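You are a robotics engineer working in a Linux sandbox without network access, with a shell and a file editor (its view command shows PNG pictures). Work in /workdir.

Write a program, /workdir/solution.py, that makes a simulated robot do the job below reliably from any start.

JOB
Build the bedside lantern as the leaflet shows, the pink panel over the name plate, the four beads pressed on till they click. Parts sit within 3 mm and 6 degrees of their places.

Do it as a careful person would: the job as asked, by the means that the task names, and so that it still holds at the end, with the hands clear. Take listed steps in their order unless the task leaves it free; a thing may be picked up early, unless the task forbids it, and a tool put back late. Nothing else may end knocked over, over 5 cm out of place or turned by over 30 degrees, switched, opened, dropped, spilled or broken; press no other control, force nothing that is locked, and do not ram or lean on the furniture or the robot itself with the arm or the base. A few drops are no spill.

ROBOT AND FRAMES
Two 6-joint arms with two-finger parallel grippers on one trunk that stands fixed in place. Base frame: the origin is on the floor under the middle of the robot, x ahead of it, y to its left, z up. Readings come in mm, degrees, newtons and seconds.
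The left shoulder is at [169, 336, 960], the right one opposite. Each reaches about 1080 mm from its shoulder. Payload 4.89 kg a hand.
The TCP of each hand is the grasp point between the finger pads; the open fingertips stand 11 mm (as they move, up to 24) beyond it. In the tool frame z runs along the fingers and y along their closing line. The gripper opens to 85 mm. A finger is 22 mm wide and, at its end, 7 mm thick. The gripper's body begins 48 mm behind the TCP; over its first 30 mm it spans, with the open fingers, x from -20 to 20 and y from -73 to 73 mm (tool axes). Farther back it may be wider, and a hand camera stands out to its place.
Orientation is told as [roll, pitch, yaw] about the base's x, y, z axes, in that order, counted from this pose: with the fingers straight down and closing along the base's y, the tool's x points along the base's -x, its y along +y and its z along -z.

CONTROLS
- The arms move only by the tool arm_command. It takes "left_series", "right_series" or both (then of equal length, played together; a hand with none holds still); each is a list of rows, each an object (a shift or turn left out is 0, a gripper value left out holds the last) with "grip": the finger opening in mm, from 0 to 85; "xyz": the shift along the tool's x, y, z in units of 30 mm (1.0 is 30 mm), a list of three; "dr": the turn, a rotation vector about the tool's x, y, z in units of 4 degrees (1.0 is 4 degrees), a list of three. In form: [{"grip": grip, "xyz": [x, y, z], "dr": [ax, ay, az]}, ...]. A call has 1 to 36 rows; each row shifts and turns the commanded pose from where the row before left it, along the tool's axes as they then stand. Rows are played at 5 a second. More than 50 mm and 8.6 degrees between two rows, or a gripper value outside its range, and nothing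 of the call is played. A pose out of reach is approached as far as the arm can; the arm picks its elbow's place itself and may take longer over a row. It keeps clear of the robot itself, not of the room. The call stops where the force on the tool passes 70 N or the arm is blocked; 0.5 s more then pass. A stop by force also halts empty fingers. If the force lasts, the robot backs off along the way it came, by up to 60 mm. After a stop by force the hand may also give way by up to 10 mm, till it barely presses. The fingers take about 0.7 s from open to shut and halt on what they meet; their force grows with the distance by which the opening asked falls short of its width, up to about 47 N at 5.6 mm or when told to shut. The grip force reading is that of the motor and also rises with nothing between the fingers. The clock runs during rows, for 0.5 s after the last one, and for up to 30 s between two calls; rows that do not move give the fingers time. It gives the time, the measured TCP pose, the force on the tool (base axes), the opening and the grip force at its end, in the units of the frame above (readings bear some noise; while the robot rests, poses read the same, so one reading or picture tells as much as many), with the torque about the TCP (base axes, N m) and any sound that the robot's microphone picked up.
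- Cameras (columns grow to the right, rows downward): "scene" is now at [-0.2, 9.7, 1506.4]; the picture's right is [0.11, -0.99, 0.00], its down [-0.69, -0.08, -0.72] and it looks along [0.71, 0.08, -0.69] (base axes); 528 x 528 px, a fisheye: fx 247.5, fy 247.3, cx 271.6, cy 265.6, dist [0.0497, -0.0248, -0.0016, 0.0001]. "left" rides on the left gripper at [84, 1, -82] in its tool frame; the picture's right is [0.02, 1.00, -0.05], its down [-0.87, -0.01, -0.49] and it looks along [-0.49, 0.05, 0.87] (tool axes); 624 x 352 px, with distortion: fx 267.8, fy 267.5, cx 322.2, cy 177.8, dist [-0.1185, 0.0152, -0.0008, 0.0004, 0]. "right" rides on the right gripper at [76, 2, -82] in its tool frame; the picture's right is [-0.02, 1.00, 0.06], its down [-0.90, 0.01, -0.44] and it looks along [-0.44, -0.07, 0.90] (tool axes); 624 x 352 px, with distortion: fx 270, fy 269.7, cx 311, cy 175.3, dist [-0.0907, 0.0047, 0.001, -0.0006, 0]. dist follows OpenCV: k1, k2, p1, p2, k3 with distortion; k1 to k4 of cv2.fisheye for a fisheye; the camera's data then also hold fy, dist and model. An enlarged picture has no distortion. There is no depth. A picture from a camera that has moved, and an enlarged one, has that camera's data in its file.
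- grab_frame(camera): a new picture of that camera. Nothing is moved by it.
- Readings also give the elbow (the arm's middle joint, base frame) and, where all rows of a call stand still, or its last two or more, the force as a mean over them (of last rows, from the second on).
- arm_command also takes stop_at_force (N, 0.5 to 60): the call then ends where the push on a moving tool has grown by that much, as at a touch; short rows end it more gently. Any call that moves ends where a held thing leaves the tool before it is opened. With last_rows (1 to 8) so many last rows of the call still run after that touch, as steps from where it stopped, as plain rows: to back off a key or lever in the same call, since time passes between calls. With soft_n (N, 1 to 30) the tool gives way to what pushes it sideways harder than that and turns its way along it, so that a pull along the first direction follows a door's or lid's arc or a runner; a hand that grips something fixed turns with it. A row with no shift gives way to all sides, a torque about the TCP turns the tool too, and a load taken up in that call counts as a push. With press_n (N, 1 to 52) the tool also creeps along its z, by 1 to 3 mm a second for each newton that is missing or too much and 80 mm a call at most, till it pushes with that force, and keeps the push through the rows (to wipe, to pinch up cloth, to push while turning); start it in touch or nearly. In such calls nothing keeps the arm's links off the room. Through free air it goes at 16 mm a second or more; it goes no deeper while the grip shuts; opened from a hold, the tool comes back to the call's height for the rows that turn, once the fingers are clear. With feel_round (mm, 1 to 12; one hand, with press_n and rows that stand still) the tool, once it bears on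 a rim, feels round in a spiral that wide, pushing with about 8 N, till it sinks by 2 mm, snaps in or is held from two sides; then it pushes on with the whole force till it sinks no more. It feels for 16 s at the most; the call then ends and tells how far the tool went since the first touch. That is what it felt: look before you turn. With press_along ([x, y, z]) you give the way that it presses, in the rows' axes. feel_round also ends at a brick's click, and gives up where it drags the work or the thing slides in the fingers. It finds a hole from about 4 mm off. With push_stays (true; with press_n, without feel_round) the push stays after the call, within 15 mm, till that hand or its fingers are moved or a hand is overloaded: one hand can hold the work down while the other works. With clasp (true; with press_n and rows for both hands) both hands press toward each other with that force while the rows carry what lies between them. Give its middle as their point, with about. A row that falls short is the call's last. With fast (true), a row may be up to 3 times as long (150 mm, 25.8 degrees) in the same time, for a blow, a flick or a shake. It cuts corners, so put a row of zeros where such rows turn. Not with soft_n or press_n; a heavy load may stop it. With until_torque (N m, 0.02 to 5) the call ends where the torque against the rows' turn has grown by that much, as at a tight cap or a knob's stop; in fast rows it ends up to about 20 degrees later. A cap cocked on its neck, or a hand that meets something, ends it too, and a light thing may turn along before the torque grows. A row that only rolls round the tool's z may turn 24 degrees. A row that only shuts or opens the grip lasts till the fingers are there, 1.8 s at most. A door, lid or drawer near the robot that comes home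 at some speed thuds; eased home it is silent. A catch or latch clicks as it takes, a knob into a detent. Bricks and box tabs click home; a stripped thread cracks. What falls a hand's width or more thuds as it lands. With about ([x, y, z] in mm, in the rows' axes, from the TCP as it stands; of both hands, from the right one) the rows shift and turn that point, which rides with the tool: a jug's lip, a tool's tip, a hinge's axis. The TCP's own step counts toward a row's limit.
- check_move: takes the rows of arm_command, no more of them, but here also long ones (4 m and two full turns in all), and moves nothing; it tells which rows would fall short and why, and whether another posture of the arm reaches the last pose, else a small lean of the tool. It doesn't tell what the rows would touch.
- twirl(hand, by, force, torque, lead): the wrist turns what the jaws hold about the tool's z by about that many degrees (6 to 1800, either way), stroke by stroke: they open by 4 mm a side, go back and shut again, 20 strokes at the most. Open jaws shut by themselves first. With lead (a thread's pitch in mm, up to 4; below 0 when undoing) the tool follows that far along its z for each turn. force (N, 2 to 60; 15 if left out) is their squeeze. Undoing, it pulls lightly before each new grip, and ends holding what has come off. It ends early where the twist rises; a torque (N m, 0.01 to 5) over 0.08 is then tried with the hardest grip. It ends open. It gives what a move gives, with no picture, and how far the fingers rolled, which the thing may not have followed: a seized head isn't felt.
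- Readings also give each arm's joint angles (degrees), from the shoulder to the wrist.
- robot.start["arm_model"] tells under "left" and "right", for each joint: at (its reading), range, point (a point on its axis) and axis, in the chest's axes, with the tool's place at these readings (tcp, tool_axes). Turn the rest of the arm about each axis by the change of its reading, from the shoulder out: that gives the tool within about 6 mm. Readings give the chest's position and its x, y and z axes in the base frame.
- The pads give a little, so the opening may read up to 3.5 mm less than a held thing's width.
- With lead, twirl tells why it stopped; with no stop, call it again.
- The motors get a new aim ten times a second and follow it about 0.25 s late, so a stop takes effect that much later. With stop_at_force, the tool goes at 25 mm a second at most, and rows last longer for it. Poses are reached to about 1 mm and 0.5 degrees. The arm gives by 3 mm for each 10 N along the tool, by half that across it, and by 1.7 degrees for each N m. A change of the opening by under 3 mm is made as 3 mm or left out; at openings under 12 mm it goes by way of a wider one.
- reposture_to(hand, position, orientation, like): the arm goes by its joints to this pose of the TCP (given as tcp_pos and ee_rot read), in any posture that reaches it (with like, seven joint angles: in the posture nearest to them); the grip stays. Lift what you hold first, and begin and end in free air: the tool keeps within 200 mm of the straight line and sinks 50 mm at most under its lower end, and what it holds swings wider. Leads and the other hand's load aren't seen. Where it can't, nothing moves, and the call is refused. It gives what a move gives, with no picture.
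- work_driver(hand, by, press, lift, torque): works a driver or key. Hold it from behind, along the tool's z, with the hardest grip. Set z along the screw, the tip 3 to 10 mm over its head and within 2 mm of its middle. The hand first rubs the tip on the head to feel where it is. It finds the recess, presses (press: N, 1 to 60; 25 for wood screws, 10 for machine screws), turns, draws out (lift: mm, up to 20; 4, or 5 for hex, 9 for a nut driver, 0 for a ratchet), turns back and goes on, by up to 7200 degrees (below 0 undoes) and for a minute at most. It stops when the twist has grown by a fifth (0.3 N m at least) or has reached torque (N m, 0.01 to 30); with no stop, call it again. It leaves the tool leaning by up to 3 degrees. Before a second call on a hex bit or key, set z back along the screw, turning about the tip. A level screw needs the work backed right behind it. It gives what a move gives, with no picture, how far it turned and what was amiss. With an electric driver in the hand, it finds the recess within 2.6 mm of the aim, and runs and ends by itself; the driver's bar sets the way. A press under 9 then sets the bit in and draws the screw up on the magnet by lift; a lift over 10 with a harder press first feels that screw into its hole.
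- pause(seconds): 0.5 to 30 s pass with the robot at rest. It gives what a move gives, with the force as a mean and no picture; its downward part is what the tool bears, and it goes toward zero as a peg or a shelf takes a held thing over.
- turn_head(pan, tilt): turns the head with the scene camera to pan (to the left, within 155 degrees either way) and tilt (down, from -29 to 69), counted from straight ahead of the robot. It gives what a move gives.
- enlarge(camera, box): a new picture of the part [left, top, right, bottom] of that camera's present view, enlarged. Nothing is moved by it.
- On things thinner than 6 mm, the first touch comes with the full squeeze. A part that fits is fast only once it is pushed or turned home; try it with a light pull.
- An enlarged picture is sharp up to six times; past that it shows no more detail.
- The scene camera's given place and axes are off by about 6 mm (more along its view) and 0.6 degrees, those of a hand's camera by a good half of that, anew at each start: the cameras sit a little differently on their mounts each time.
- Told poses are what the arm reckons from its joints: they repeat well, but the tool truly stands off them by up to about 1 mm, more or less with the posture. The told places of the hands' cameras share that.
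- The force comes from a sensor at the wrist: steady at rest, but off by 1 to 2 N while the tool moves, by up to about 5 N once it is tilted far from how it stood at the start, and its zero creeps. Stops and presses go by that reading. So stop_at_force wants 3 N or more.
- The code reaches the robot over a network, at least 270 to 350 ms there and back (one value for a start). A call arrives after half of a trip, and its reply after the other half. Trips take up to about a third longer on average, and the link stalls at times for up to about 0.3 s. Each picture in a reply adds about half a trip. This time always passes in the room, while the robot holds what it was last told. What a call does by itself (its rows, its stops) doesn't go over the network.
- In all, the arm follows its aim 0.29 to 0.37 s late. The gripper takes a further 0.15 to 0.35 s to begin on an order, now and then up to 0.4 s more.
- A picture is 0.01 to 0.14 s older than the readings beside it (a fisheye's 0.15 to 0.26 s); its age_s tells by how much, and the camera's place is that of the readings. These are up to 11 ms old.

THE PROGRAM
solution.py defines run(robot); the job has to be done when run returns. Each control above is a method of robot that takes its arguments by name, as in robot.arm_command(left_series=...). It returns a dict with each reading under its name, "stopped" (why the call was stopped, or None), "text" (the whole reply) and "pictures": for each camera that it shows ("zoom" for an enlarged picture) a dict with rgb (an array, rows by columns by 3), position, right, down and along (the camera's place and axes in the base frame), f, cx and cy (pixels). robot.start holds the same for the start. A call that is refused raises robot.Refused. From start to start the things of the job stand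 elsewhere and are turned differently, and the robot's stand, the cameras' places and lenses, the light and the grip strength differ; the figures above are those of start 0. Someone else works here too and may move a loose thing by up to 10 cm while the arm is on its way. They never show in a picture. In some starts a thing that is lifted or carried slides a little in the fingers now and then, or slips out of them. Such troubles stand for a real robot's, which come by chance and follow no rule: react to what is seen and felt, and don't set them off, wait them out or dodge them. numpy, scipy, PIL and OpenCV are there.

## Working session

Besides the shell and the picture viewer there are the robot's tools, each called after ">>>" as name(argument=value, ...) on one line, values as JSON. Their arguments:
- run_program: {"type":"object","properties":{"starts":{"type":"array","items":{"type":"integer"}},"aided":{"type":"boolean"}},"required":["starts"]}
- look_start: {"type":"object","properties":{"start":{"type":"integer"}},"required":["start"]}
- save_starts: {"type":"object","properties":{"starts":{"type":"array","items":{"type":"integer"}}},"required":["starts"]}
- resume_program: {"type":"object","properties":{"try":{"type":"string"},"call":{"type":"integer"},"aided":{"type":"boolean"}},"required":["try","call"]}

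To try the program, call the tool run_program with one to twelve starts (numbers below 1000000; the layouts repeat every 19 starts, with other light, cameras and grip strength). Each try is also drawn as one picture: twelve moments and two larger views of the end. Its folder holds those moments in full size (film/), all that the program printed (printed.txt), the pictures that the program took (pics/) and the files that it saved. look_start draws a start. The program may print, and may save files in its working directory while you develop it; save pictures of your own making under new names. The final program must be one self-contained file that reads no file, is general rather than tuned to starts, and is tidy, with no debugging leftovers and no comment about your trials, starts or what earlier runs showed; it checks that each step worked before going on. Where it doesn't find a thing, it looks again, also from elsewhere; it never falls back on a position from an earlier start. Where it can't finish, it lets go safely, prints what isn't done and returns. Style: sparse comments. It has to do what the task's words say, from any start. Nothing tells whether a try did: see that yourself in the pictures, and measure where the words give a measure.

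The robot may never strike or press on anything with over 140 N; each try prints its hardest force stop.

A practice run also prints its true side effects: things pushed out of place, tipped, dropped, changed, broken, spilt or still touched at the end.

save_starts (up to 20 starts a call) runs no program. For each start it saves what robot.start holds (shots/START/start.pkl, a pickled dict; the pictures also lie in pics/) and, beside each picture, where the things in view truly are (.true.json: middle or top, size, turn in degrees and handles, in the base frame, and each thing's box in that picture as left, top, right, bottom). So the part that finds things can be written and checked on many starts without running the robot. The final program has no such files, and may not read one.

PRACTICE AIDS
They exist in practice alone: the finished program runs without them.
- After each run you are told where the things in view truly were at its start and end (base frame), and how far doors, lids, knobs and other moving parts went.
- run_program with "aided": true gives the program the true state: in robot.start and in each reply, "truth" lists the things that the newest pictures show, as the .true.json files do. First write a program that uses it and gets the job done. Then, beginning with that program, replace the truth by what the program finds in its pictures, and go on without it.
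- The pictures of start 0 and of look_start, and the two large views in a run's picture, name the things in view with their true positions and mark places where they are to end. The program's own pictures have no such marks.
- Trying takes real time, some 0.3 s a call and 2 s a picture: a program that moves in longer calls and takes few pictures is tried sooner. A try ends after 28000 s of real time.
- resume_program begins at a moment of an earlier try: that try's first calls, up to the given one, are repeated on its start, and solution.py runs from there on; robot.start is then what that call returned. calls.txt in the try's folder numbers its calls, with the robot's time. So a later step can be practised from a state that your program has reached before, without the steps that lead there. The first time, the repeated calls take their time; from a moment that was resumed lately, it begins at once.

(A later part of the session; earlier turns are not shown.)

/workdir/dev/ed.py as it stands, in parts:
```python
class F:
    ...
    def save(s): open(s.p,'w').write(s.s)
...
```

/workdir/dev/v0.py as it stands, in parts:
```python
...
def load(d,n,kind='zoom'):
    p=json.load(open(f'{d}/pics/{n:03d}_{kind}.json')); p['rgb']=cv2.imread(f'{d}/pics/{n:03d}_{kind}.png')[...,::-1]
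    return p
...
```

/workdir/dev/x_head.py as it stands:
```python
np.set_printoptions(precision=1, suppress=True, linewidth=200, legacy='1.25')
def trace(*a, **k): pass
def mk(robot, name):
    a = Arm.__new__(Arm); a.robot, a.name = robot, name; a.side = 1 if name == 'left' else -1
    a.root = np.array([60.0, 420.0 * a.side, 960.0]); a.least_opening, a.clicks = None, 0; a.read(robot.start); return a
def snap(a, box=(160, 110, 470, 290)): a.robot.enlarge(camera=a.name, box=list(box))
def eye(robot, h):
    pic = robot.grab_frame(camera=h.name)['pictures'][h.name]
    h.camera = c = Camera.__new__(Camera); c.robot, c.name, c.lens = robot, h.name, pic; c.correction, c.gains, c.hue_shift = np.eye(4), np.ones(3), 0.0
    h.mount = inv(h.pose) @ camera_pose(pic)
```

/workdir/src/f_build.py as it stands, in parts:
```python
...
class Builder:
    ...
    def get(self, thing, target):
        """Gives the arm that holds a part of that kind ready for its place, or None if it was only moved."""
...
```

```bash
cd /workdir && sed -n 481,950p src/f_build.py
```

```text
        askew = thing.kind in PANELS and abs(arm.pose[:3, 1] @ thing.pose[:3, 1]) < 0.97
        arm.grip(0)
        if not max(width - 4, 1.2) < arm.opening < width + (14 if askew else 2):
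            trace("  opening", arm.opening)
            self.failures.append(arm.pose)
            arm.grip(opening)
            arm.move(backed(arm.pose, thing))
            thing.sure = False
            raise Setback("the grip missed")
        self.world.loose.remove(thing)
        self.world.held, self.in_hand, thing.pose = thing, in_hand, arm.pose @ in_hand
        arm.least_opening = min(arm.opening, width) / 2

    def fetch(self, plan):
        self.take(plan)
        lift = plan.thing.pose[:3, 2] if tilt_of(plan.thing.pose) < 15 else np.array([0, 0, 1])
        plan.arm.move(pose(*(30 * lift)) @ plan.arm.pose, step=15)

    def sight_held(self, arm, views):
        """Fits how the part sits between the fingers, down which it may have slid."""
        thing, pad, fits = self.world.held, arm.pose @ pose(z=-10), []
        spread = (0.5, 0.4, 2.5, 0.2, 1.5 + thing.fallen, 1.5 if thing.kind == "roof" else 0.2)
        if thing.kind in PANELS:
            spread = (0.4 + thing.fallen, 0.4, 2.5, 0.2, 0.4, 0.2)
        for slide in (0, *range(-6, int(KINDS[thing.kind].height - KINDS[thing.kind].tips), 4)):
            def place(x):
                return pad @ pose(*x) @ inv(pad) @ raised(arm.pose @ self.in_hand, -slide)

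            x, outlines = fit([(view, thing.model, place, ()) for view in views], spread, 5)
            visible, support = judge(outlines, place(x))
            fits.append((support * min(1, visible / 0.4) + 0.1 * (slide == 0), place(x)))
        support, thing.pose = max(fits, key=lambda entry: entry[0])
        trace("  held", (inv(arm.pose) @ thing.pose - self.in_hand)[:3, 3], turn_vector(inv(arm.pose) @ thing.pose @ inv(self.in_hand)), "%.2f/%.2f" % (fits[0][0], support), check=thing)
        self.in_hand = inv(arm.pose) @ thing.pose

    def release(self, arm):
        thing, self.world.held = self.world.held, None
        thing.pose = arm.pose @ self.in_hand
        arm.grip(self.opening_for(thing.kind))
        arm.move(backed(arm.pose, thing), arm.nearest(backed(arm.pose, thing, 30)))

    def set_down(self, arm, target):
        """Puts the held part down gently at a pose off the lantern."""
        thing, hand = self.world.held, target @ inv(self.in_hand)
        trace("SET DOWN", thing.kind, target[:3, 3], target[:3, 2])
        self.travel(arm, raised(hand, 32))
        arm.settle(raised(hand, 32), self.in_hand[:3, 3])
        if arm.sink(hand[2, 3] - 8, 5, 3) and gap(arm.pose, hand) > 9:
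            arm.feel_round()
        self.world.loose.append(thing)
        thing.doubtful = thing.fallen
        self.release(arm)

    def aside(self, thing, rest):
        """A pose for a part on a free spot of the table."""
        world, model = self.world, Thing(thing.kind, thing.size, rest)
        spots = box(np.arange(420, 900, 20), np.arange(-400, 401, 20), (world.level,))
        room = np.minimum(KDTree(world.cloud(thing)[:, :2]).query(spots[:, :2])[0], world.inset(spots))
        spot = spots[np.argmax(np.minimum(room, 90) - spots[:, 0] / 10)]
        return pose(*(spot - model.middle)[:2], world.floor(spot) - lowest(*model.body)) @ rest

    # Picking up what has fallen

    def plan_tipping(self, panel):
        """The best way to tip a panel up, with the other hand as its stop, or None."""
        cloud, options = self.world.cloud(panel), []
        for quarter, corner, spin, arm in itertools.product(range(4), (1, -1), (0, 180), self.arms):
            pivot, path, in_hand = tipping_path(panel, quarter, corner, spin)
            if -5 < (panel.middle - pivot[:3, 3])[2] < 20:
                cost = max(self.effort(arm, raised(T, 2), raised(T, 60), TIPPING_GAP, cloud) for T in path[1::6])
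                cost += 100 * abs(pivot[2, 0]) + 10 * abs(wrap(quarter, 4)) + self.misgiving(path[0]) + 40
                options.append((cost, arm, path, in_hand, pivot))
        best = None
        for cost, arm, path, in_hand, pivot in sorted(options, key=lambda option: option[0]):
            if cost < (best.cost if best else np.inf):
                effort, stop = self.plan_stop(self.other(arm), pivot, path, cloud)
                cost += effort + 3 * max(0, -self.world.inset(pivot[:3, 3]))
                if cost < (best.cost if best else np.inf):
                    best = Tipping(cost, arm, path, in_hand, stop)
        return best

    def plan_stop(self, helper, pivot, path, cloud):
        """The least effort and the pose for shut fingers at the far edge, clear of the tipping hand."""
        hands = [pivot @ pose(z=-10, roll=-90 - lean) @ pose(pitch=pitch) @ pose(z=tip_length(0), yaw=spin)
                 for lean in (3, 24, 34, 44) for pitch in (0, 20, -20, 40, -40) for spin in (0, 180)]
        hands = [raised(hand, pivot[2, 3] + 1 - lowest(hand_model(0), hand)) for hand in hands]
        efforts = [self.effort(helper, hand, raised(hand, 60), 0, cloud) for hand in hands]
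        links = KDTree(np.vstack([self.other(helper).links(T) for T in path[1::5]]))
        for effort, hand in sorted(zip(efforts, hands), key=lambda entry: entry[0]):
            if effort < np.inf and links.query(helper.links(hand))[0].min() > 150:
                if clearance([(hand_model(TIPPING_GAP), T) for T in path[1::5]], Thing("hand", 1.0, hand).cloud) > 15:
                    return effort, hand
        return np.inf, None

    def tip_up(self, panel, tipping):
        """Tips a lying panel up between the fingers and grips it."""
        _, arm, path, in_hand, stop = tipping
        helper, inward = self.other(arm), (path[1] - path[0])[:3, 3]
        trace("TIP UP", arm.name, "cost %.0f" % tipping.cost, round(tilt_of(stop)))
        self.failures.append(path[0])
        panel.doubtful = True
        self.travel(helper, raised(stop, 30), 0)
        helper.sink(stop[2, 3] - 15, 4, 3)
        try:
            with self.staying(helper):
                self.travel(arm, raised(path[0], 30), TIPPING_GAP)
                arm.sink(path[0][2, 3] - 5, 4, 2)
                met = arm.feel(4 * inward, 6, 2)
                shift = pose(*(arm.pose - path[1])[:3, 3])
                trace("  met", met, shift[:3, 3], arm.force)
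                if not met or not arm.follow([shift @ T for T in path[2:]], stop_at_force=25):
                    arm.move(pose(*-inward) @ arm.pose, pose(*-inward) @ arm.pose @ pose(z=40), step=15)
                    raise Setback("it can't be tipped up")
                self.grip(arm, panel, in_hand)
        finally:
            helper.move(raised(pose(*inward) @ helper.pose, 5), pose(*inward) @ helper.pose @ pose(z=50))

    def plan_drag(self, thing, shift):
        """The least effort, the arm and the pose for shut fingers that slide a part along."""
        cloud, options = self.world.cloud(thing), []
        top = thing.middle + (0, 0, KINDS[thing.kind].width * thing.size / 2)
        leans = [(0, 0), *itertools.product((15, 30), range(0, 360, 45))]
        for arm, (lean, toward), yaw, ahead in itertools.product(
                self.measured, leans, range(0, 360, 30), {0, 25 * (thing.kind in PANELS)}):
            hand = (pose(*(top + ahead * shift / norm(shift)), pitch=lean, yaw=toward)
                    @ pose(z=tip_length(0) + lean / 8 + 2, yaw=yaw))
            ends = (hand, pose(*shift) @ hand)
            options.append((max(self.effort(arm, T, raised(T, 60), 0, cloud) for T in ends) + ahead, arm, hand))
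        return min(options, key=lambda option: option[0])

    def drag(self, thing, shift):
        """Slides a part along by pressing on it, if it can be reached; tells whether it could."""
        cost, arm, hand = self.plan_drag(thing, shift)
        trace("DRAG", shift, arm.name, "cost %.0f" % cost, round(tilt_of(hand)))
        if cost > AWKWARD:
            return False
        thing.doubtful = True
        self.travel(arm, raised(hand, 20), 0)
        arm.sink(hand[2, 3] - 20, 4, 2)
        arm.follow(arm.line(arm.pose, pose(*shift) @ arm.pose, 5), press_n=4, press_along=arm.downward())
        arm.move(raised(arm.pose, 40))
        thing.pose = pose(*shift) @ thing.pose
        return True

    def turn_over(self, arm):
        """Passes a panel from hand to hand, an edge further each time, till it's held by its top; gives that arm."""
        world, panel = self.world, self.world.held
        meeting = np.array([world.base.pose[0, 3] - 60, 0, world.level + 310])
        for _ in range(5):
            taker, angle = self.other(arm), heading(self.in_hand[2, [2, 0]])
            toward = angle - np.copysign(90, angle)
            lean = wrap(toward, 90) - np.clip(wrap(toward, 90), -12, 12)
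            grasp = panel.rim(round(toward / 90)) @ pose(z=-18, pitch=lean) @ pose(z=tip_length(3) - 10)
            hand = min((pose(roll=-45 * arm.side) @ pose(yaw=yaw) for yaw in (90, -90)),
                       key=lambda T: tilt_of(T @ self.in_hand @ grasp))
            panel.pose = hand @ self.in_hand
            grasp = grasp @ pose(yaw=180 * ((panel.pose @ grasp)[2, 0] < 0))
            self.travel(arm, pose(*(meeting - panel.middle)) @ hand)
            with self.staying(arm):
                if not self.sight_face(arm, grasp):
                    continue
                if abs(angle) < 26:
                    return arm
                world.loose.append(panel)
                try:
                    panel.sure = True
                    self.take(Plan(0, taker, panel, np.eye(4), grasp, None))
                except Setback:
                    trace("HANDOVER FAILED")
                    world.loose = [thing for thing in world.loose if thing.kind != panel.kind]
                    continue
            arm.grip(self.opening_for(panel.kind))
            arm.move(arm.pose @ pose(z=70))
            arm = taker
        raise Stuck("it can't be turned the right way up")

    def sight_face(self, arm, grasp):
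        """Fits how a panel sits in one hand with the other hand's camera; tells whether it could."""
        panel, start = self.world.held, arm.pose @ self.in_hand
        panel.pose, looker = start, self.other(arm)
        hand = min((start @ grasp @ pose(roll=roll) @ pose(z=110) for roll in (35, -35)), key=lambda T: T[0, 3])
        self.travel(looker, looker.nearest(hand), 85)

        def place(x):
            return arm.pose @ pose(*x[:3], pitch=x[3]) @ self.in_hand

        items = [(looker.look(panel.around(30)), panel.model, place, panel.blockers(self.world.things))]
        x, outlines = fit(items, (12, 0.5, 12, 10), 25)
        _, support = judge(outlines, place(x))
        if support > 0.6:
            panel.pose = place(x)
            self.in_hand = inv(arm.pose) @ panel.pose
        trace("  face", x, "%.2f" % support, check=panel)
        return support > 0.6

    def ways(self, thing, target):
        """Plans to get a part, the plainest first: for its place, or for a free spot to take it from anew."""
        if thing.kind in PANELS and thing.fallen:
            yield self.plan(thing.kind)
            yield self.plan_tipping(thing)
            return
        yield self.plan(thing.kind, target)
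        for pitch in () if thing.racked else {"post": (-90,), "roof": (0,)}.get(thing.kind, (0, -90)):
            yield self.plan(thing.kind, self.aside(thing, pose(pitch=pitch)))

    def best_way(self, thing, target, shift=(0, 0, 0)):
        """The best plan to get a part if it lay shifted so, or None."""
        start, plans = thing.pose, []
        thing.pose = pose(*shift) @ start
        for plan in filter(None, self.ways(thing, target)):
            plans.append(plan)
            if plan.cost < AWKWARD:
                break
        thing.pose = start
        return min(plans, key=lambda plan: plan.cost, default=None)

    def free_shifts(self, thing):
        """How far a part can slide in several directions without rolling or pushing anything."""
        world = self.world
        cloud = world.cloud(thing)
        least = max(min(clearance([thing.body], cloud), 0) - 0.7, -1.2)
        on_table = thing.middle[2] < world.level + KINDS[thing.kind].width * thing.size / 2 + 3.5
        for way in lathe((1, 0))[::2] @ pose(yaw=-heading(thing.pose[:3, 2]))[:3, :3]:
            if thing.kind in ("bead", "candle") and tilt_of(thing.pose) > 45 and abs(way @ thing.pose[:3, 2]) < 0.85:
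                continue
            shifts = list(itertools.takewhile(
                lambda shift: clearance([(thing.model, pose(*shift) @ thing.pose)], cloud) > least
                and world.inset(thing.middle + shift) > min(world.inset(thing.middle), 0) - 20,
                np.outer(np.arange(5, 131 if on_table else 46, 5), way)))
            if len(shifts) > 4:
                yield shifts[-2]
            if len(shifts) > 12:
                yield shifts[len(shifts) // 2]

    def make_room(self, thing, target, cost):
        """Slides a part to where it costs less to get, if there's such a place; tells whether it did."""
        options = [(self.best_way(thing, target, shift), shift) for shift in self.free_shifts(thing)]
        options = [(plan.cost + norm(shift) / 4 + 40, shift) for plan, shift in options if plan]
        options.sort(key=lambda option: option[0])
        return any(self.drag(thing, shift) for total, shift in options[:5] if total < cost)

    def pick_up(self, panel, plan):
        """Lifts a fallen panel; gives the arm that then holds it by its top."""
        arm, steep = plan.arm, abs(panel.pose[2, 1]) < 0.6
        if isinstance(plan, Tipping):
            self.tip_up(panel, plan)
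        else:
            self.take(plan)
        # A steep panel is drawn out along itself; a flat one swings up about its far edge.
        forward = arm.pose[:3, 1] * arm.pose[2, 1] * (1, 1, 0) * (-100 if steep else 50)
        arm.move(arm.nearest(raised(pose(*forward) @ arm.pose, 90)), step=10)
        return self.turn_over(arm)

    def get(self, thing, target):
        """Gives the arm that holds a part of that kind ready for its place, or None if it was only moved."""
        plan = self.best_way(thing, target)
        cost = plan.cost if plan else np.inf
        if cost > AWKWARD and not thing.racked and self.make_room(thing, target, cost):
            return None
        if not plan:
            raise Stuck("it can't be taken as it lies")
        if thing.kind in PANELS and thing.fallen:
            return self.pick_up(thing, plan)
        self.fetch(plan)
        if plan.target is target:
            self.origins[thing.kind] = plan.thing.pose
            return plan.arm
        _, turn = self.best_turn(plan.arm, thing.kind, plan.target, plan.grasp, self.world.cloud())
        self.set_down(plan.arm, plan.target @ turn)
        return None

    # Fitting

    def find_lantern(self, arm):
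        """Finds the lantern again after it has been moved."""
        world = self.world
        trace("LANTERN LOST")
        for turn in (0, 60, -60, 120):
            over = pose(*world.base.pose[:3, 3], yaw=yaw_of(arm.pose) + turn) @ pose(40, 0, 340)
            self.travel(arm, arm.nearest(over))
            if world.find_lantern(arm.look(world.base.around(110))):
                return
        raise Stuck("the lantern can't be found")

    def sight_over(self, arm, slot):
        """Brings the held part over its slot and looks at both; tells whether the lantern is where it was."""
        world, thing = self.world, self.world.held
        self.travel(arm, self.hover(thing.kind, world.base.pose @ slot @ inv(self.in_hand)))
        thing.pose = arm.pose @ self.in_hand
        mouth = slab({"bead": 12, "post": 35}.get(thing.kind, 55), *[KINDS[thing.kind].entry] * 2) * world.size
        views = [arm.look(np.vstack([thing.around(4), apply(world.base.pose @ slot, mouth)]))]
        if thing.kind == "post":
            views.append(arm.look(apply(thing.pose, slab(15, -10, 50))))
        self.sight_held(arm, views)
        return world.sight_lantern(views[0])

    def insert(self, arm, slot, doubt):
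        """One try at setting the held part into its slot, feeling as far round as the doubt; tells whether it did."""
        world, thing, clicks = self.world, self.world.held, arm.clicks
        entry, leeway = KINDS[thing.kind].entry * world.size, KINDS[thing.kind].leeway
        if not self.sight_over(arm, slot):
            self.find_lantern(arm)
            self.sight_over(arm, slot)
        mouth = world.mouth(slot) @ inv(self.in_hand)
        home = mouth[2, 3]

        def short():
            return arm.pose[2, 3] - home

        over = max(short(), entry + 10)
        arm.move(raised(arm.pose, over - short()), raised(mouth, over), step=15)
        if not arm.sink(home + entry + 4, 5):
            arm.settle(raised(mouth, short()), self.in_hand[:3, 3])
        trace("  aimed", (arm.pose @ self.in_hand - world.mouth(slot))[:3, 3], check=world.base)
        if arm.sink(home + entry - 7, 5, 2) and short() > 3.5:
            trace("FEEL ROUND", thing.kind, "%.1f" % short())
            arm.feel_round(doubt)
        if short() < max(entry - 5, 3.5):
            if short() < 20 or not arm.sink(home + 6, 8):
                arm.sink(home - leeway - 3, 8, 2)
        trace("  inserted", "short %.1f" % short(), arm.force)
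        thing.pose = arm.pose @ self.in_hand
        if arm.clicks > clicks and thing.kind == "bead":
            return True
        if -leeway - 1 < short() < leeway:
            if world.fitted or world.sight_lantern(arm.look(np.vstack([thing.points, world.base.points]))):
                return True
        trace("RETRY", thing.kind, "%.1f" % short())
        arm.move(raised(arm.pose, max(entry + 8 - short(), 10)), step=15)
        return False

    def press(self, arm, bead):
        """Presses on a bead with the shut fingers, harder each time, till it clicks."""
        clicks, top = arm.clicks, apply(bead.pose, (0, 0, BEAD_TOP * bead.size))
        outward = arm.posture(pose(*top))[1]
        hands = [pose(*top, yaw=yaw_of(arm.pose)), *(pose(*top, pitch=-lean, yaw=outward) for lean in (8, 16, 24))]
        hands = [hand @ pose(z=tip_length(0)) for hand in hands]
        hand = next((hand for hand in hands if arm.reaches(raised(hand, -25), raised(hand, 25))), hands[-1])
        self.travel(arm, raised(hand, 10), 0)
        arm.settle(raised(hand, 10))
        for force in (25, 42, 56, 60):
            arm.sink(hand[2, 3] - 32, force, 2)
            trace("  pressed", force, arm.clicks - clicks, "short %.1f" % (arm.pose - hand)[2, 3], arm.force)
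            bead.fast = arm.clicks > clicks
            if bead.fast:
                break
        arm.move(raised(arm.pose, 40))

    def bring(self, kind, slot):
        """Fetches a part and sets it into its slot; gives the part, or None if it had to be moved first."""
        world = self.world
        arm = self.get(self.at_hand(kind)[0], world.base.pose @ slot)
        if arm is None:
            return None
        thing, grasp, clicks = world.held, inv(self.in_hand), arm.clicks
        _, turn = self.best_turn(arm, kind, world.base.pose @ slot, grasp, world.cloud())
        if not any(self.insert(arm, slot @ turn, doubt) for doubt in (4, 6, 8, 8)):
            effort, turn = self.best_turn(arm, kind, self.origins.get(kind, pose()), grasp, world.cloud())
            if effort < np.inf:
                self.set_down(arm, self.origins[kind] @ turn)
            raise Setback("it doesn't go into its place")
        thing.fast = arm.clicks > clicks
        self.release(arm)
        return thing

    def mount(self, kind, slot):
        world = self.world
        if not self.confirm(kind):
            self.search(kind)
        meant = Thing(kind, world.size, world.base.pose @ slot)
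        thing = min(world.known(kind), key=lambda part: norm(part.middle - meant.middle))
        if norm(thing.middle - meant.middle) < KINDS[kind].leeway / 2 + 1 and tilt_of(thing.pose) < 4:
            world.loose.remove(thing)
        else:
            thing = self.bring(kind, slot)
            if thing is None:
                return
        arm, thing.slot, thing.pose, thing.fallen = self.active, slot, world.mouth(slot), False
        world.fitted.append(thing)
        if kind == "bead" and not thing.fast:
            self.press(arm, thing)
        if kind in PANELS:
            self.travel(arm, arm.nearest(pose(*2 * (thing.pose - world.base.pose)[:2, 3]) @ arm.pose))
        world.sight_lantern(arm.look(thing.around(40)))
        trace("  placed", (inv(world.base.pose @ slot) @ thing.pose)[:3, 3], "tilt %.1f" % tilt_of(thing.pose), check=thing)

    def review(self):
        """Looks again at parts that weren't seen in their places; those that aren't there count as dropped."""
        world = self.world
        for part in [part for part in world.fitted if not part.seated]:
            trace("REVIEW", part.kind)
            if not any(world.sight_lantern(view) and part.seated for view in self.overlook(part.middle, 90)):
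                trace("GONE", part.kind)
                world.fitted.remove(part)
                world.dropped[part.kind] = part.middle

    def open_steps(self):
        return [step for step in self.steps if not any(part.slot is step[1] for part in self.world.fitted)]

    def prepare(self):
        for arm in self.arms:
            arm.move(arm.home)
        for pan, tilt in ((0, 45), (0, 45), (12, 38), (-12, 38), (0, 52), (0, 45)):
            self.head.turn(pan, tilt)
            try:
                return self.get_ready()
            except Setback as setback:
                trace("SETBACK", setback)
                reason = str(setback)
                self.park()
        raise Setback(reason)

    def assemble(self):
        world, tries, reason = self.world, collections.Counter(), "it doesn't stay in its place"
        while self.open_steps():
            kind, slot = self.open_steps()[0]
            tries[len(world.fitted)] += 1
            if tries[len(world.fitted)] > 8:
                raise Setback(f"{kind}: {reason}")
            try:
                if tries[len(world.fitted)] == 1 and kind in ("candle", self.panels[0][0]):
                    self.search(kind)
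                self.mount(kind, slot)
                self.review()
            except Slipped as slip:
                trace("SLIPPED", kind, self.active.pose[:3, 3])
                world.dropped[kind], world.held, reason = self.active.pose[:3, 3], None, str(slip)
                self.active.move(self.active.nearest(raised(self.active.pose, 60)))
            except Setback as setback:
                trace("SETBACK", kind, setback)
                reason = str(setback)
                tries[len(world.fitted)] += 3 * isinstance(setback, Stuck)
                if world.held:
                    self.let_go()

    def build(self):
        self.prepare()
        self.assemble()

    def let_go(self):
        """Lays what a hand still holds on a free spot, and takes the hands away."""
        for arm in self.arms:
            if arm.least_opening:
                thing = self.world.held
                thing.fallen = True
                with contextlib.suppress(Slipped):
                    self.set_down(arm, self.aside(thing, arm.pose @ self.in_hand))
                self.world.held, self.world.dropped[thing.kind] = None, arm.pose[:3, 3]
        self.park()

    def undone(self):
        if not self.steps:
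            return ["the whole lantern"]
        unpressed = sum(part.kind == "bead" and not part.fast for part in self.world.fitted)
        return ([kind + " panel" * (kind in PANELS) + " not fitted" for kind, _ in self.open_steps()]
                + ["bead didn't click"] * unpressed)


def run(robot):
    builder = Builder(robot)
    for stage in (builder.build, builder.let_go):
        try:
            stage()
        except (Setback, robot.Refused, ValueError, IndexError) as trouble:
            trace("STOPPED", traceback.format_exc()[-900:])
            print("Stopped:", trouble)
    trace("END", builder.undone())
    print("Not done: " + ", ".join(builder.undone()) if builder.undone() else "The lantern is built.")
```

```bash
cd /workdir && ls shots | head -50; ls shots/0; ls shots/0/pics; python3 - <<E
import json
d=json.load(open('shots/0/pics/000_scene.true.json'))
for t in (d if isinstance(d,list) else d.get('things',d)):
    print(t)
E
ls runs | tail -40; cat exp.sh; cat dev/z_dev.py; cat dev/y_drop.py
```

```text
0
1
10
11
12
13
14
15
16
17
18
2
3
4
5
6
7
8
9
pics
start.pkl
000_left.json
000_left.png
000_left.true.json
000_right.json
000_right.png
000_right.true.json
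000_scene.json
000_scene.png
000_scene.true.json
{'name': 'lantern base', 'centre': [899.0, 34.0, 756.0], 'size': [141.0, 141.0, 36.0], 'yaw': -26.0, 'tilt': 0, 'foot_top_z': [738.0, 774.0], 'box': [268, 233, 309, 264]}
{'name': 'battery candle', 'centre': [934.0, -223.0, 777.0], 'size': [47.0, 47.0, 70.0], 'yaw': 55.0, 'tilt': 0, 'foot_top_z': [742.0, 812.0], 'box': [336, 239, 347, 253]}
{'name': 'corner post', 'centre': [779.0, -306.0, 826.0], 'size': [19.0, 19.0, 161.0], 'yaw': -94.0, 'tilt': 0, 'foot_top_z': [745.0, 906.0], 'box': [360, 246, 373, 272]}
{'name': 'corner post', 'centre': [783.0, -251.0, 826.0], 'size': [19.0, 19.0, 161.0], 'yaw': -94.0, 'tilt': 0, 'foot_top_z': [745.0, 906.0], 'box': [349, 244, 359, 271]}
{'name': 'corner post', 'centre': [787.0, -196.0, 826.0], 'size': [19.0, 19.0, 161.0], 'yaw': 173.0, 'tilt': 0, 'foot_top_z': [745.0, 906.0], 'box': [336, 243, 346, 268]}
{'name': 'corner post', 'centre': [791.0, -140.0, 826.0], 'size': [19.0, 19.0, 161.0], 'yaw': -6.0, 'tilt': 0, 'foot_top_z': [745.0, 906.0], 'box': [324, 240, 333, 267]}
{'name': 'yellow lantern panel', 'centre': [758.0, 230.0, 804.0], 'size': [91.0, 3.0, 120.0], 'yaw': 88.0, 'tilt': 3, 'foot_top_z': [744.0, 864.0], 'box': [229, 244, 252, 266]}
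{'name': 'pink lantern panel', 'centre': [763.0, 342.0, 804.0], 'size': [91.0, 3.0, 120.0], 'yaw': 88.0, 'tilt': 3, 'foot_top_z': [744.0, 864.0], 'box': [204, 241, 228, 262]}
{'name': 'blue lantern panel', 'centre': [707.0, 232.0, 804.0], 'size': [91.0, 3.0, 120.0], 'yaw': 88.0, 'tilt': 3, 'foot_top_z': [744.0, 864.0], 'box': [227, 251, 250, 273]}
{'name': 'green lantern panel', 'centre': [711.0, 345.0, 804.0], 'size': [91.0, 3.0, 120.0], 'yaw': 88.0, 'tilt': 3, 'foot_top_z': [744.0, 864.0], 'box': [200, 249, 224, 271]}
{'name': 'lantern roof', 'centre': [876.0, 297.0, 759.0], 'size': [147.0, 147.0, 34.0], 'yaw': -87.0, 'tilt': 0, 'foot_top_z': [742.0, 776.0], 'box': [220, 237, 251, 253]}
{'name': 'roof bead', 'centre': [909.0, -313.0, 752.0], 'size': [19.0, 19.0, 20.0], 'yaw': 50.0, 'tilt': 0, 'foot_top_z': [742.0, 762.0]}
{'name': 'roof bead', 'centre': [845.0, -289.0, 752.0], 'size': [19.0, 19.0, 20.0], 'yaw': 39.0, 'tilt': 0, 'foot_top_z': [742.0, 762.0]}
{'name': 'roof bead', 'centre': [977.0, -276.0, 752.0], 'size': [19.0, 19.0, 20.0], 'yaw': -125.0, 'tilt': 0, 'foot_top_z': [742.0, 762.0]}
{'name': 'roof bead', 'centre': [815.0, -333.0, 752.0], 'size': [19.0, 19.0, 20.0], 'yaw': -23.0, 'tilt': 0, 'foot_top_z': [742.0, 762.0]}
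{'name': 'lantern post tray', 'centre': [875.0, -230.0, 751.0], 'size': [245.0, 287.0, 27.0], 'yaw': 86.0, 'tilt': 0, 'foot_top_z': [738.0, 764.0], 'box': [317, 236, 371, 285]}
011_start68
011_start7
011_start72
011_start74
011_start75
011_start8
012_start77
012_start80
012_start82
012_start88
013_start101
013_start107
013_start109
013_start77
013_start80
013_start88
013_start96
013_start99
014_start96
015_start96
016_start96
017_start96
018_start96
019_start96
020_start0
020_start12
020_start13
020_start14
020_start16
020_start20
020_start23
020_start25
020_start3
020_start5
020_start7
020_start8
021_start96
022_start96
023_start96
024_start96
#!/bin/bash
cd /workdir; cat src/[a-e]_*.py dev/x_head.py - > solution.py; python3 -m py_compile solution.py


import pickle, time, traceback
np.set_printoptions(precision=2, suppress=True, linewidth=200, legacy='1.25')
LOG = []; STATE = dict(clock=0, truth=[]); SUMMARY = []
class Rec:
    def __init__(s, r): s.r = r; s.start = r.start; s.Refused = r.Refused; LOG.append(dict(call='start', args={}, out=_slim(r.start)))
    def __getattr__(s, n):
        def f(**k):
            o = getattr(s.r, n)(**k)
            LOG.append(dict(call=n, args=k, out=_slim(o)))
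            if 'clock' in o: STATE['clock'] = o['clock']
            if o.get('pictures'): STATE['truth'] = o.get('truth', [])
            if n == 'arm_command':
                extra = [l[:150] for l in o['text'].split('\n') if l.strip() and 'by as much as was asked' not in l and 'stops so far' not in l and not l.startswith(('left', 'right', 'clock', 'chest', 'head'))]
                if extra: trace('    says', extra)
            return o
        return f
def _slim(o): return {a: (b if a != 'pictures' else {c: {x: y for x, y in p.items() if x != 'rgb'} for c, p in b.items()}) for a, b in o.items()}
def trace(*a, check=None):
    if check is not None:
        c = [t for t in STATE['truth'] if 'size' in t and (t['name'].split()[0] if t['name'].endswith('panel') else t['name'].split()[-1]) == check.kind]
        if c:
            m = check.middle + (0, 0, 2.85 * check.size * (check.kind == 'base'))
            t = min(c, key=lambda t: norm(t['centre'] - m)); a += ('| err', m - t['centre'], 'tilt', t['tilt'])
    if str(a[0]).isupper(): SUMMARY.append('%d %s' % (len(LOG) - 1, ' '.join(map(str, a))[:110]))
    print(len(LOG) - 1, '%.0fs' % STATE['clock'], *a)
_run = run
def run(robot):
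    try: _run(Rec(robot))
    except Exception as e: print(traceback.format_exc()); SUMMARY.append('CRASH %r' % e)
    finally:
        pickle.dump(LOG, open('log.pkl', 'wb')); print('\n' * 2500); print('; '.join(SUMMARY)[:600], 'cpu %.0f' % time.process_time())
import sys
_frame = Camera.frame
def frame(self, *a, **k):
    v = _frame(self, *a, **k); v.log = LOG[-1]; b = STATE.get('b'); w = b and b.world
    v.log['cam'] = (self.correction.copy(), self.gains.copy(), self.hue_shift); v.log['ov'] = []
    if w:
        d = lambda t: t and dict(kind=t.kind, size=t.size, pose=t.pose.copy(), slot=t.slot, sure=t.sure, fallen=t.fallen)
        v.log['world'] = dict(base=d(w.base), held=d(w.held), level=w.level, in_hand=getattr(b, 'in_hand', None), **{n: [d(t) for t in getattr(w, n)] for n in ('fitted', 'loose', 'fixtures')})
    return v
Camera.frame = frame
_init = Builder.__init__
def init(self, r): _init(self, r); STATE['b'] = self
Builder.__init__ = init
_fit = fit
def fit(items, *a, **k):
    x, O = _fit(items, *a, **k)
    if sys._getframe(2).f_code.co_name != 'discover':
        for o, it in zip(O, items):
            if len(o.points) and hasattr(o, 'edges') and hasattr(o.view, 'log'):
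                T = it[2](x); o.view.log['ov'].append(np.c_[o.view.project(apply(T, o.points)), (abs(o.misses(T)+o.swell) < np.maximum(1.2, .5 / o.grain)) * o.trust].astype(np.float32))
    return x, O
# Practice harness only: the program itself opens the fingers during a carry, to exercise the pick-up code.
_insert = Builder.insert
def insert(self, arm, *a):
    th = self.world.held; done = STATE.setdefault('dropped', [])
    rng = STATE.setdefault('rng', np.random.default_rng(int(abs(self.robot.start['left_tcp_pos'][0]) * 10 + self.world.size * 1e5)))
    if th.kind in DROP and (th.kind, len(self.world.fitted)) not in done:
        done.append((th.kind, len(self.world.fitted)))
        def play(rows, **o):
            k = int(rng.integers(2, min(len(rows), 32))); rows = (rows + [{}] * 4)[:k + 4]; rows[k] = dict(rows[k], grip=float(arm.opening + 14))
            arm.least_opening = None; Arm.play(arm, rows); del arm.play
            raise Slipped('practice drop')
        arm.play = play
    return _insert(self, arm, *a)
Builder.insert = insert
_assemble = Builder.assemble
def assemble(self):
    self.steps = [s for s in self.steps if s[0] not in SKIP]
    while self.open_steps():
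        try: _assemble(self)
        except Setback as e:
            trace('GAVE UP', e); s = self.open_steps()[0]; self.steps = [x for x in self.steps if x[0] != s[0] or any(p.slot is x[1] for p in self.world.fitted)]
            if s[0] in ('post', 'roof'): return
Builder.assemble = assemble
```

View /workdir/start0/pics/000_scene.png

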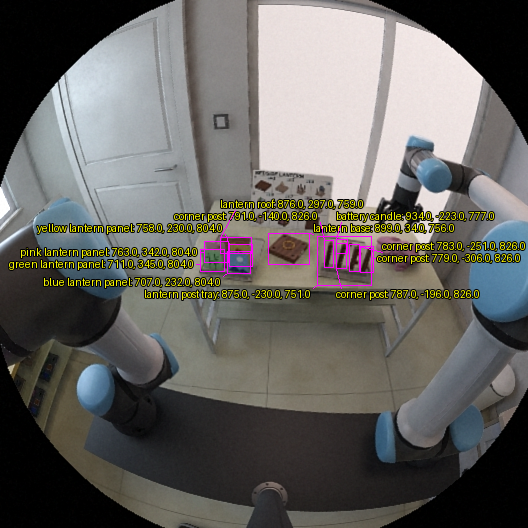

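```bash
cd /workdir && cat ev.sh lg.sh; for r in $(grep -l "TIP UP" runs/*/printed.txt | cut -d/ -f2); do echo "== $r"; grep -E "^[0-9]+ [0-9]+s ([A-Z]{3}|  met)" runs/$r/printed.txt | cut -c1-90 | grep -A3 "TIP UP" | tr '\n' ';' | cut -c1-700; echo; done; diff src_013/f_build.py src/f_build.py | grep -A6 -B2 "stages = "; python3 - <<E
import json,glob
for s in range(19):
    d=json.load(open(f'shots/{s}/pics/000_scene.true.json'))
    print(s,[(t['name'].split()[-2][:4]+t['name'].split()[-1][:4] if ' ' in t['name'] else t['name'], t.get('centre',t.get('top')), t.get('yaw')) for t in d if not any(k in t['name'] for k in ('bead','corner post','lantern panel','roof','candle')) or 'tray' in t['name']])
E
```

```text
#!/bin/bash
# ev.sh run from to
grep -E '^[0-9]+ [0-9]+s ([A-Z][A-Z]|  met|  opening|  stage|  placed|fetch|  fallen|  seen|  face)' /workdir/runs/$1/printed.txt | awk -v a=${2:-150} -v b=${3:-9999} '$1>=a && $1<=b' | grep -v "${4:-XXX}" | sed -E 's/array//g; s/([0-9]\.[0-9])[0-9]/\1/g; s/  */ /g; s/^([0-9]*) [0-9]*s/\1/; s/\[ /[/g; s/ \]/]/g; s/(fallen [a-z]* \[[0-9.]*)[^]]*\]/\1]/; s/[()]//g' | cut -c1-${W:-130}
#!/bin/bash
# lg.sh run from to [exclude]
awk -v a=$2 -v b=$3 '$1>=a && $1<=b && $2 ~ /s$/' /workdir/runs/$1/printed.txt | grep -v "${4:- found }" | sed 's/  */ /g; s/^\([0-9]*\) [0-9]*s/\1/; s/\[ /[/g; s/ \]/]/g' | cut -c1-${W:-170}
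== 012_start77
172 401s TIP UP ('rub', 3) left cost 300 49;177 431s   met False [ 18.99 -12.38  -0.68] [-2.2  1.6  1.3];178 433s SETBACK green it can't be tipped up;186 457s TIP UP ('rub', 3) left cost 362 50;192 493s   met False [ 19.46 -13.14  -0.53] [-2.1  1.   2.1];193 496s SETBACK green it can't be tipped up;201 519s TIP UP ('rub', 3) left cost 421 50;207 555s   met False [ 20.44 -13.16  -0.63] [-2.7  1.3  2.8];208 558s SETBACK green it can't be tipped up;216 582s TIP UP ('rub', 3) left cost 484 50;223 620s   met False [ 20.38 -13.66  -1.06] [-1.8  1.7  2.7];224 622s SETBACK green it can't be tipped up;232 646s TIP UP ('rub', 3) left cost 546 50;239 684s   met False [ 19.05 -12.52  -0.89] [-1.5  1.   

== 012_start80
191 425s TIP UP ('wedge', 4) left cost 559 48;197 458s   met True [17.45 -2.73  2.26] [0.1 0.4 1.9];201 473s SETBACK green the grip missed;210 499s TIP UP ('wedge', 4) left cost 607 48;216 534s   met True [16.39 -2.08  2.78] [0.3 0.3 2.2];220 548s SETBACK green the grip missed;229 575s TIP UP ('scoop', 4) right cost 306 False;234 600s   met False [-0.18 -0.85  7.14] [-1.6 -0.4  2.9];238 612s SETBACK green the grip missed;252 659s TIP UP ('scoop', -4) right cost 309 False;256 682s   met False [-0.5   1.2   7.76] [-1.1 -0.3 -1. ];260 695s SETBACK green the grip missed;274 740s SETBACK green it can't be taken as it lies;--;318 858s TIP UP ('scoop', -4) left cost 108 False;321 873s   met False [

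== 012_start82
190 434s TIP UP ('wedge', -2) right cost 86 23;195 461s   met True [ 2.85 11.27  0.25] [ 1.4 -0.1  0.3];224 540s SLIPPED yellow [ 535.1  -18.1 1039.6];237 575s TIP UP ('scoop', -2) left cost 62 False;241 596s   met False [-2.47 -2.17  1.66] [ 1.2 -1.9  2. ];245 608s SETBACK yellow the grip missed;258 647s TIP UP ('wedge', -2) right cost 133 41;264 676s   met True [ 0.68  4.4  -0.18] [ 0.8 -2.3 -0.1];309 794s SLIPPED pink [ 618.8    8.7 1015.8];347 900s END [];

== 012_start88
197 435s TIP UP ('rub', 3) left cost 319 40;203 469s   met False [ 19.   -12.55   1.54] [-0.9  0.1  3.2];204 472s SETBACK green it can't be tipped up;212 496s TIP UP ('rub', 3) left cost 366 40;218 528s   met True [ 4.07 -3.5   1.  ] [-0.3 -0.3  0.2];223 548s SETBACK green the grip missed;233 574s TIP UP ('rub', 3) left cost 422 40;240 611s   met False [ 17.24 -15.79   1.05] [-1.4  1.6  3.5];241 613s SETBACK green it can't be tipped up;249 637s TIP UP ('rub', 3) left cost 483 27;256 675s   met False [ 16.83 -15.57   1.48] [-0.7  1.7  4.3];257 677s SETBACK green it can't be tipped up;265 702s TIP UP ('rub', 3) left cost 325 27;272 740s   met False [ 17.92 -16.41   1.55] [-0.5  0.7  2.3];273 7

== 013_start109
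445 1128s TIP UP -2 right cost 107 35;451 1165s   met True [-2.54  6.15 -2.94] [ 0.8 -0.8  0.4];494 1264s END [];

== 013_start77
176 404s TIP UP -3 right cost 90 39;184 444s   met False [11.56 14.27 -8.2 ] [ 0.1 -0.4  1.4];186 449s SETBACK green it can't be tipped up;242 592s SLIPPED blue [ 735.7 -132.7 1028.8];

== 013_start96
172 385s TIP UP -1 right cost 73 24;178 422s   met False [-13.46   9.09   2.95] [ 2.4 -0.7  3.6];180 426s SETBACK green it can't be tipped up;188 446s TIP UP 3 left cost 110 51;193 476s   met True [ 9.82 -7.22  3.08] [-0.8 -1.1  2.9];207 497s SETBACK green the grip missed;217 521s TIP UP -1 right cost 131 24;223 556s   met False [-13.06  10.49   3.06] [2.4 0.4 4. ];225 560s SETBACK green it can't be tipped up;233 580s TIP UP 3 left cost 173 51;238 610s   met True [ 9.07 -7.12  2.91] [-0.1 -0.9  2.6];252 631s SETBACK green the grip missed;262 655s TIP UP -1 right cost 191 24;268 690s   met True [-13.22   8.61   4.06] [0.6 0.8 0.2];282 710s SETBACK green the grip missed;292 732s DRAG [-85.   0

== 024_start96
14 427s TIP UP left cost 79 31;21 469s   met False [14.89 -9.06 -0.83] [-4.   2.7  2.3];23 474s SETBACK green it can't be tipped up;31 494s DRAG [-54.95  -2.43   0.  ] left cost 0 0;41 552s TIP UP left cost 71 24;47 587s   met True [10.41 -7.77 -1.13] [-0.8 -0.7  0.3];99 649s SETBACK green the grip missed;101 661s END ['green panel not fitted'];

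> 
41,43c54,57
<     stages = [(slope, -6, 7, 0, 12, 0), (slope, 0, 7, 0, 12, 0), (slope, 4, 7, 0, 12, 0), (slope + 7, 4, 7, 0, 12, 0),
<               (slope + 13, 4, 7, 22, 12, 0), (38, 4, 28, 22, 0, 0), (38, 0, 28, 22, 0, 12)]
<     steps = np.vstack([stages[:2], *(np.linspace(a, b, 6)[1:] for a, b in zip(stages[1:], stages[2:]))])
---
>     stages = [(slope, -6, 0, -8, 90, 0), (slope, 0, 0, -8, 90, 0), (slope, 3, 0, -8, 90, 0), (slope + 4, 4, 0, -8, 90, 0),
>               (slope + 12, 5, 0, -8, 90, 0), (22, 5, 5, -5, 55, 0), (25, 5, 10, 5, 20, 0), (28, 5, 14, 22, 8, 0),
>               (38, 5, 28, 22, 0, 0), (38, 0, 28, 22, 0, 12)]
>     steps = np.vstack([stages[:2], *(np.linspace(a, b, 7)[1:] for a, b in zip(stages[1:], stages[2:]))])
57c71,72
<         self.measured, self.steps, self.origins, self.tipped = [], [], {}, collections.Counter()
---Traceback (most recent call last):
  File "<stdin>", line 4, in <module>
  File "<stdin>", line 4, in <genexpr>
TypeError: string indices must be integers, not 'str'
```

```bash
cd /workdir && python3 - <<E
import json,glob
for s in range(19):
    d=json.load(open(f'shots/{s}/pics/000_scene.true.json'))['things']
    print(s,' '.join('%s%s/%s'%(t['name'].replace('lantern ','')[:9], [int(v) for v in t.get('centre',t.get('top'))[:2]], t.get('yaw'))+(str(t.get('size')) if 'tab' in t['name'] else '') for t in d if not any(k in t['name'] for k in ('bead','corner post','lantern panel','roof','candle')) or 'tray' in t['name']))
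E
cat dev/falls.py | head -40; python3 dev/falls.py 2>&1 | tail -60 | cut -c1-170
```

```text
0 base[899, 34]/-26.0 post tray[875, -230]/86.0
1 base[646, 92]/146.0 post tray[616, 331]/-85.0
2 base[695, 192]/-35.0 post tray[611, 500]/-69.0
3 base[564, 142]/120.0 panel tra[620, -96]/-78.0
4 base[728, -44]/-109.0 post tray[632, -306]/-97.0 panel tra[684, 218]/-95.0
5 base[781, -67]/100.0 panel tra[721, 196]/-96.0
6 base[590, -45]/153.0 post tray[630, 246]/-107.0
7 base[600, -84]/13.0 panel tra[613, 228]/80.0
8 base[744, -17]/72.0 post tray[611, 256]/-105.0
9 base[611, 19]/33.0 panel tra[583, -239]/-84.0
10 base[657, 119]/0.0 panel tra[591, 380]/100.0
11 base[768, -180]/-114.0 post tray[605, -427]/92.0
12 base[681, 8]/-24.0 post tray[637, -275]/-98.0
13 base[701, -56]/86.0 post tray[628, -320]/76.0
14 base[657, 89]/115.0 panel tra[686, -206]/-75.0
15 base[744, 21]/71.0 post tray[621, -298]/100.0
16 base[601, -131]/-73.0 post tray[591, -344]/-88.0
17 base[626, -74]/-102.0 panel tra[640, 182]/-110.0
18 base[656, 136]/-36.0 panel tra[537, 393]/106.0
exec(open('/workdir/dev/off.py').read())
# falls.py prefix scale ncols : first close view after every drop
ims=[]
for d in sorted(glob.glob('runs/'+sys.argv[1]+'*')):
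    R=Run(d[5:]); F=R.at('s +fallen ')
    for i in R.at('s SLIPPED'):
        f=[j for j in F if j>i][:2]
        if not f: continue
        j=[k for k in R.files if k<=f[-1]][-2]; v=R.view(j); im=draw(v,[])
        cv2.putText(im,d[14:]+' %d'%j,(3,24),0,.9,(255,255,0),2); ims.append(im)
show(ims,int(sys.argv[3]),float(sys.argv[2]))
Traceback (most recent call last):
  File "/workdir/dev/falls.py", line 4, in <module>
    for d in sorted(glob.glob('runs/'+sys.argv[1]+'*')):
                                      ~~~~~~~~^^^
IndexError: list index out of range
```

```bash
cd /workdir && python3 dev/falls.py 013 0.42 6 && python3 -c "
from PIL import Image; print(Image.open('m.jpg').size)"; cat dev/off.py; python3 - <<E
from PIL import Image
ims=[Image.open(f'/workdir/shots/{s}/pics/000_scene.png').crop((110,150,430,390)) for s in range(19)]
m=Image.new('RGB',(320*5,240*4))
for i,im in enumerate(ims): m.paste(im,(i%5*320,i//5*240))
m.save('/workdir/m2.jpg',quality=85)
E
```

```text
(1572, 588)
import sys,glob,pickle,json,time
for _f in sorted(glob.glob('/workdir/src/[a-y]_*.py')): exec(compile(open(_f).read(),_f,'exec'))
np.set_printoptions(precision=2,suppress=True,linewidth=170)
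class Cam:
    def __init__(s): s.correction=np.eye(4); s.gains=np.ones(3); s.hue_shift=0
def balance0(v):
    p=v.picture['rgb'][::4,::4].reshape(-1,3).astype(float); g=np.ones(3)
    for t in(.35,.2,.15):
        q=p/g; m=(np.ptp(q,axis=1)<t*q.max(1))&(q.max(1)>70)&(p.max(1)<245); g=np.median(p[m]/p[m].mean(1,keepdims=True),0)
    v.camera.gains=g/[1.025,1.02,.955]; v.refresh()
    h=v.hsv.reshape(-1,3); m=(h[:,0]<34)&(h[:,1]>.3)&(h[:,1]<.6)&(h[:,2]>.15); v.camera.hue_shift=np.median(h[m,0])-20; v.refresh()
def pics(d):
    L=pickle.load(open(d+'/log.pkl','rb')); fs=sorted(glob.glob(d+'/pics/*_zoom.png'),key=lambda f:int(f.split('/')[-1].split('_')[0])); out=[]; last=None
    cams={c:Cam() for c in('left','right','scene')}
    for l in L:
        if 'clock' in l['out']: last=l['out']
        if l['call']=='enlarge':
            f=fs[len(out)]; p=dict(l['out']['pictures']['zoom']); p['rgb']=cv2.imread(f)[...,::-1]
            c=l['args']['camera']; v=View(p,cams[c]); v.tag=l['tag']; v.file=f; v.name=c; v.read=last; v.truth=l['out'].get('truth'); out.append(v)
            if c!='scene':
                v.H=pose(*last[c+'_tcp_pos'],*last[c+'_ee_rot']); v.op=last[c+'_opening']; v.blockers=[(hand_model(v.op)[:6],v.H)]
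    done=set()
    for v in out:
        if v.name not in done and v.tag in('sbase','cal','base0','posts','bead'): balance0(v); done.add(v.name)
    for v in out: v.refresh()
    return out
def truth(d):
    L=pickle.load(open(d+'/log.pkl','rb')); T=[]
    for l in L:
        for t in l['out'].get('truth',[]):
            if not any(u['name']==t['name'] and norm(np.subtract(u['centre'],t['centre']))<5 for u in T): T.append(t)
    return T
def tp(t): return pose(t['centre'][0],t['centre'][1],t['foot_top_z'][0],yaw=t['yaw'])
def draw(v,ots,sc=1):
    im=cv2.resize(np.ascontiguousarray(v.rgb[...,::-1]*1.25).clip(0,255).astype(np.uint8),None,fx=sc,fy=sc,interpolation=cv2.INTER_CUBIC)
    for o,T in ots:
        if not len(o.points): continue
        ok=(abs(o.misses(T)+o.swell)<np.maximum(1.2,.5/o.grain))*o.trust if hasattr(o,'edges') else np.ones(len(o.points))
        for u,k in zip(v.project(apply(T,o.points)),ok):
            if abs(u).max()<3000: cv2.circle(im,tuple((((u+.5)*sc-.5)*16).astype(int).tolist()),14,(0,255,0) if k>.6 else (0,255,255) if k>.15 else (255,0,255),-1,cv2.LINE_AA,shift=4)
    return im
def show(ims,n=3,sc=1):
    ims=[cv2.resize(i,None,fx=sc,fy=sc,interpolation=cv2.INTER_AREA) for i in ims]
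    h=max(i.shape[0] for i in ims); w=max(i.shape[1] for i in ims)
    ims=[np.pad(i,((0,h-i.shape[0]),(0,w-i.shape[1]),(0,0))) for i in ims]
    while len(ims)%n: ims.append(ims[0]*0)
    cv2.imwrite('/workdir/m.jpg',np.vstack([np.hstack(ims[i:i+n]) for i in range(0,len(ims),n)]),[1,90])
def calib(V,h,B,s,tags=('cal',)):
    M=model_of('base',s); vs=[v for v in V if v.name==h and v.tag in tags]
    pl=lambda v:(lambda x:v.told@inv(pose(*x[:6]))@inv(v.told)@B@pose(*x[6:9],yaw=x[9])@scaling(1+x[10]))
    x,O=fit([(v,M,pl(v),[]) for v in vs],[3,3,4,.4,.4,.4,5,5,.3,3,.03],10)
    sup=[o.support(pl(v)(x)) for o,v in zip(O,vs)]
    vs[0].camera.correction=pose(*x[:6])
    for v in V:
        if v.name==h: v.refresh()
    return B@pose(*x[6:9],yaw=x[9]),s*(1+x[10]),x,sup
import os
if os.path.exists('/workdir/m.jpg'): os.remove('/workdir/m.jpg')
def trace(*a): print(*a)
def scene_cal(V,b):
    u=[v for v in V if v.tag=='sbase'][0]; M=model_of('base',b['size'][0]/132)
    for k in range(2):
        x,O=fit([(u,M,lambda x:u.pose@inv(pose(*x))@u.inverse@tp(b),[])],[4,4,6,.5,.5,.5],25 if k==0 else 5)
        u.camera.correction=u.camera.correction@pose(*x); u.refresh()
    for v in V: v.refresh()
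def kind_of(t):
    n=t['name']
    return n.split()[0] if n.endswith('panel') else n.split()[-1]
def err(th,T):
    c=[t for t in T if kind_of(t)==th.kind.split()[-1]]
    if not c: return None
    m=th.middle if th.kind in KINDS else th.pose[:3,3]
    t=min(c,key=lambda t:norm(t['centre']-m)); return m-t['centre'],wrap(yaw_of(th.pose)-t['yaw'],KINDS[th.kind].symmetry if th.kind in KINDS else 360)
def lab(v):
    C=dict(wood=(30,70,130),brass=(0,170,255),red=(0,0,255),pink=(255,100,255),yellow=(0,255,255),green=(0,200,0),blue=(255,80,0))
    im=np.zeros(v.rgb.shape)
    for k,c in C.items(): m=v.mask(k)[...,None]; im=im*(1-m)+m*c
    return im.astype(np.uint8)
import re
class Run:
    def __init__(s,d):
        s.d='/workdir/runs/'+d; s.L=pickle.load(open(s.d+'/log.pkl','rb')); s.txt=open(s.d+'/printed.txt').read()
        fs=sorted(glob.glob(s.d+'/pics/*_zoom.png'),key=lambda f:int(f.split('/')[-1].split('_')[0]))
        s.files=dict(zip([i for i,l in enumerate(s.L) if l['call']=='enlarge'],fs)); s.cams={}
    def at(s,pat): return [int(m.split()[0]) for m in s.txt.split('\n') if re.search(pat,m) and re.match(r'\d+ \d+s',m)]
    def pic(s,i):
        p=dict(s.L[i]['out']['pictures']['zoom']); p['rgb']=cv2.imread(s.files[i])[...,::-1]; return p
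    def view(s,i):
        l=s.L[i]; n=l['args']['camera']; c=Cam()
        if 'cam' in l: c.correction,c.gains,c.hue_shift=l['cam']
        else:
            if n not in s.cams:
                m=re.findall(r'adjust %s \[(.*?)\] \[(.*?)\]'%n,s.txt)[-1]; c.correction=pose(*map(float,m[0].split()),*map(float,m[1].split()))
                balance0(View(s.pic([j for j in s.files if s.L[j]['args']['camera']==n][n=='scene']),c)); s.cams[n]=c
            c=s.cams[n]
        v=View(s.pic(i),c); v.name=n; v.truth=[t for t in l['out'].get('truth',[]) if 'size' in t]; v.log=l
        if n!='scene':
            r=[x['out'] for x in s.L[:i] if 'clock' in x['out']][-1]; v.H=pose(*r[n+'_tcp_pos'],*r[n+'_ee_rot']); v.op=r[n+'_opening']; v.blockers=[(hand_model(v.op)[:6],v.H)]
        return v
    @property
    def size(s): return float(re.findall(r'adjust .*\] (\d\.\d{4}) ',s.txt)[-1])
    def world(s,i):
        w=s.L[i]['world']
        def T(d):
            if not d: return None
            t=Thing(d['kind'],d['size'],d['pose'].copy(),d['slot']); t.sure=d['sure']; t.fallen=d['fallen']; return t
        W=World(T(w['base'])); W.held=T(w['held']); W.in_hand=w['in_hand']
        for n in('fitted','loose','fixtures'): setattr(W,n,[T(d) for d in w[n]])
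        return W
```

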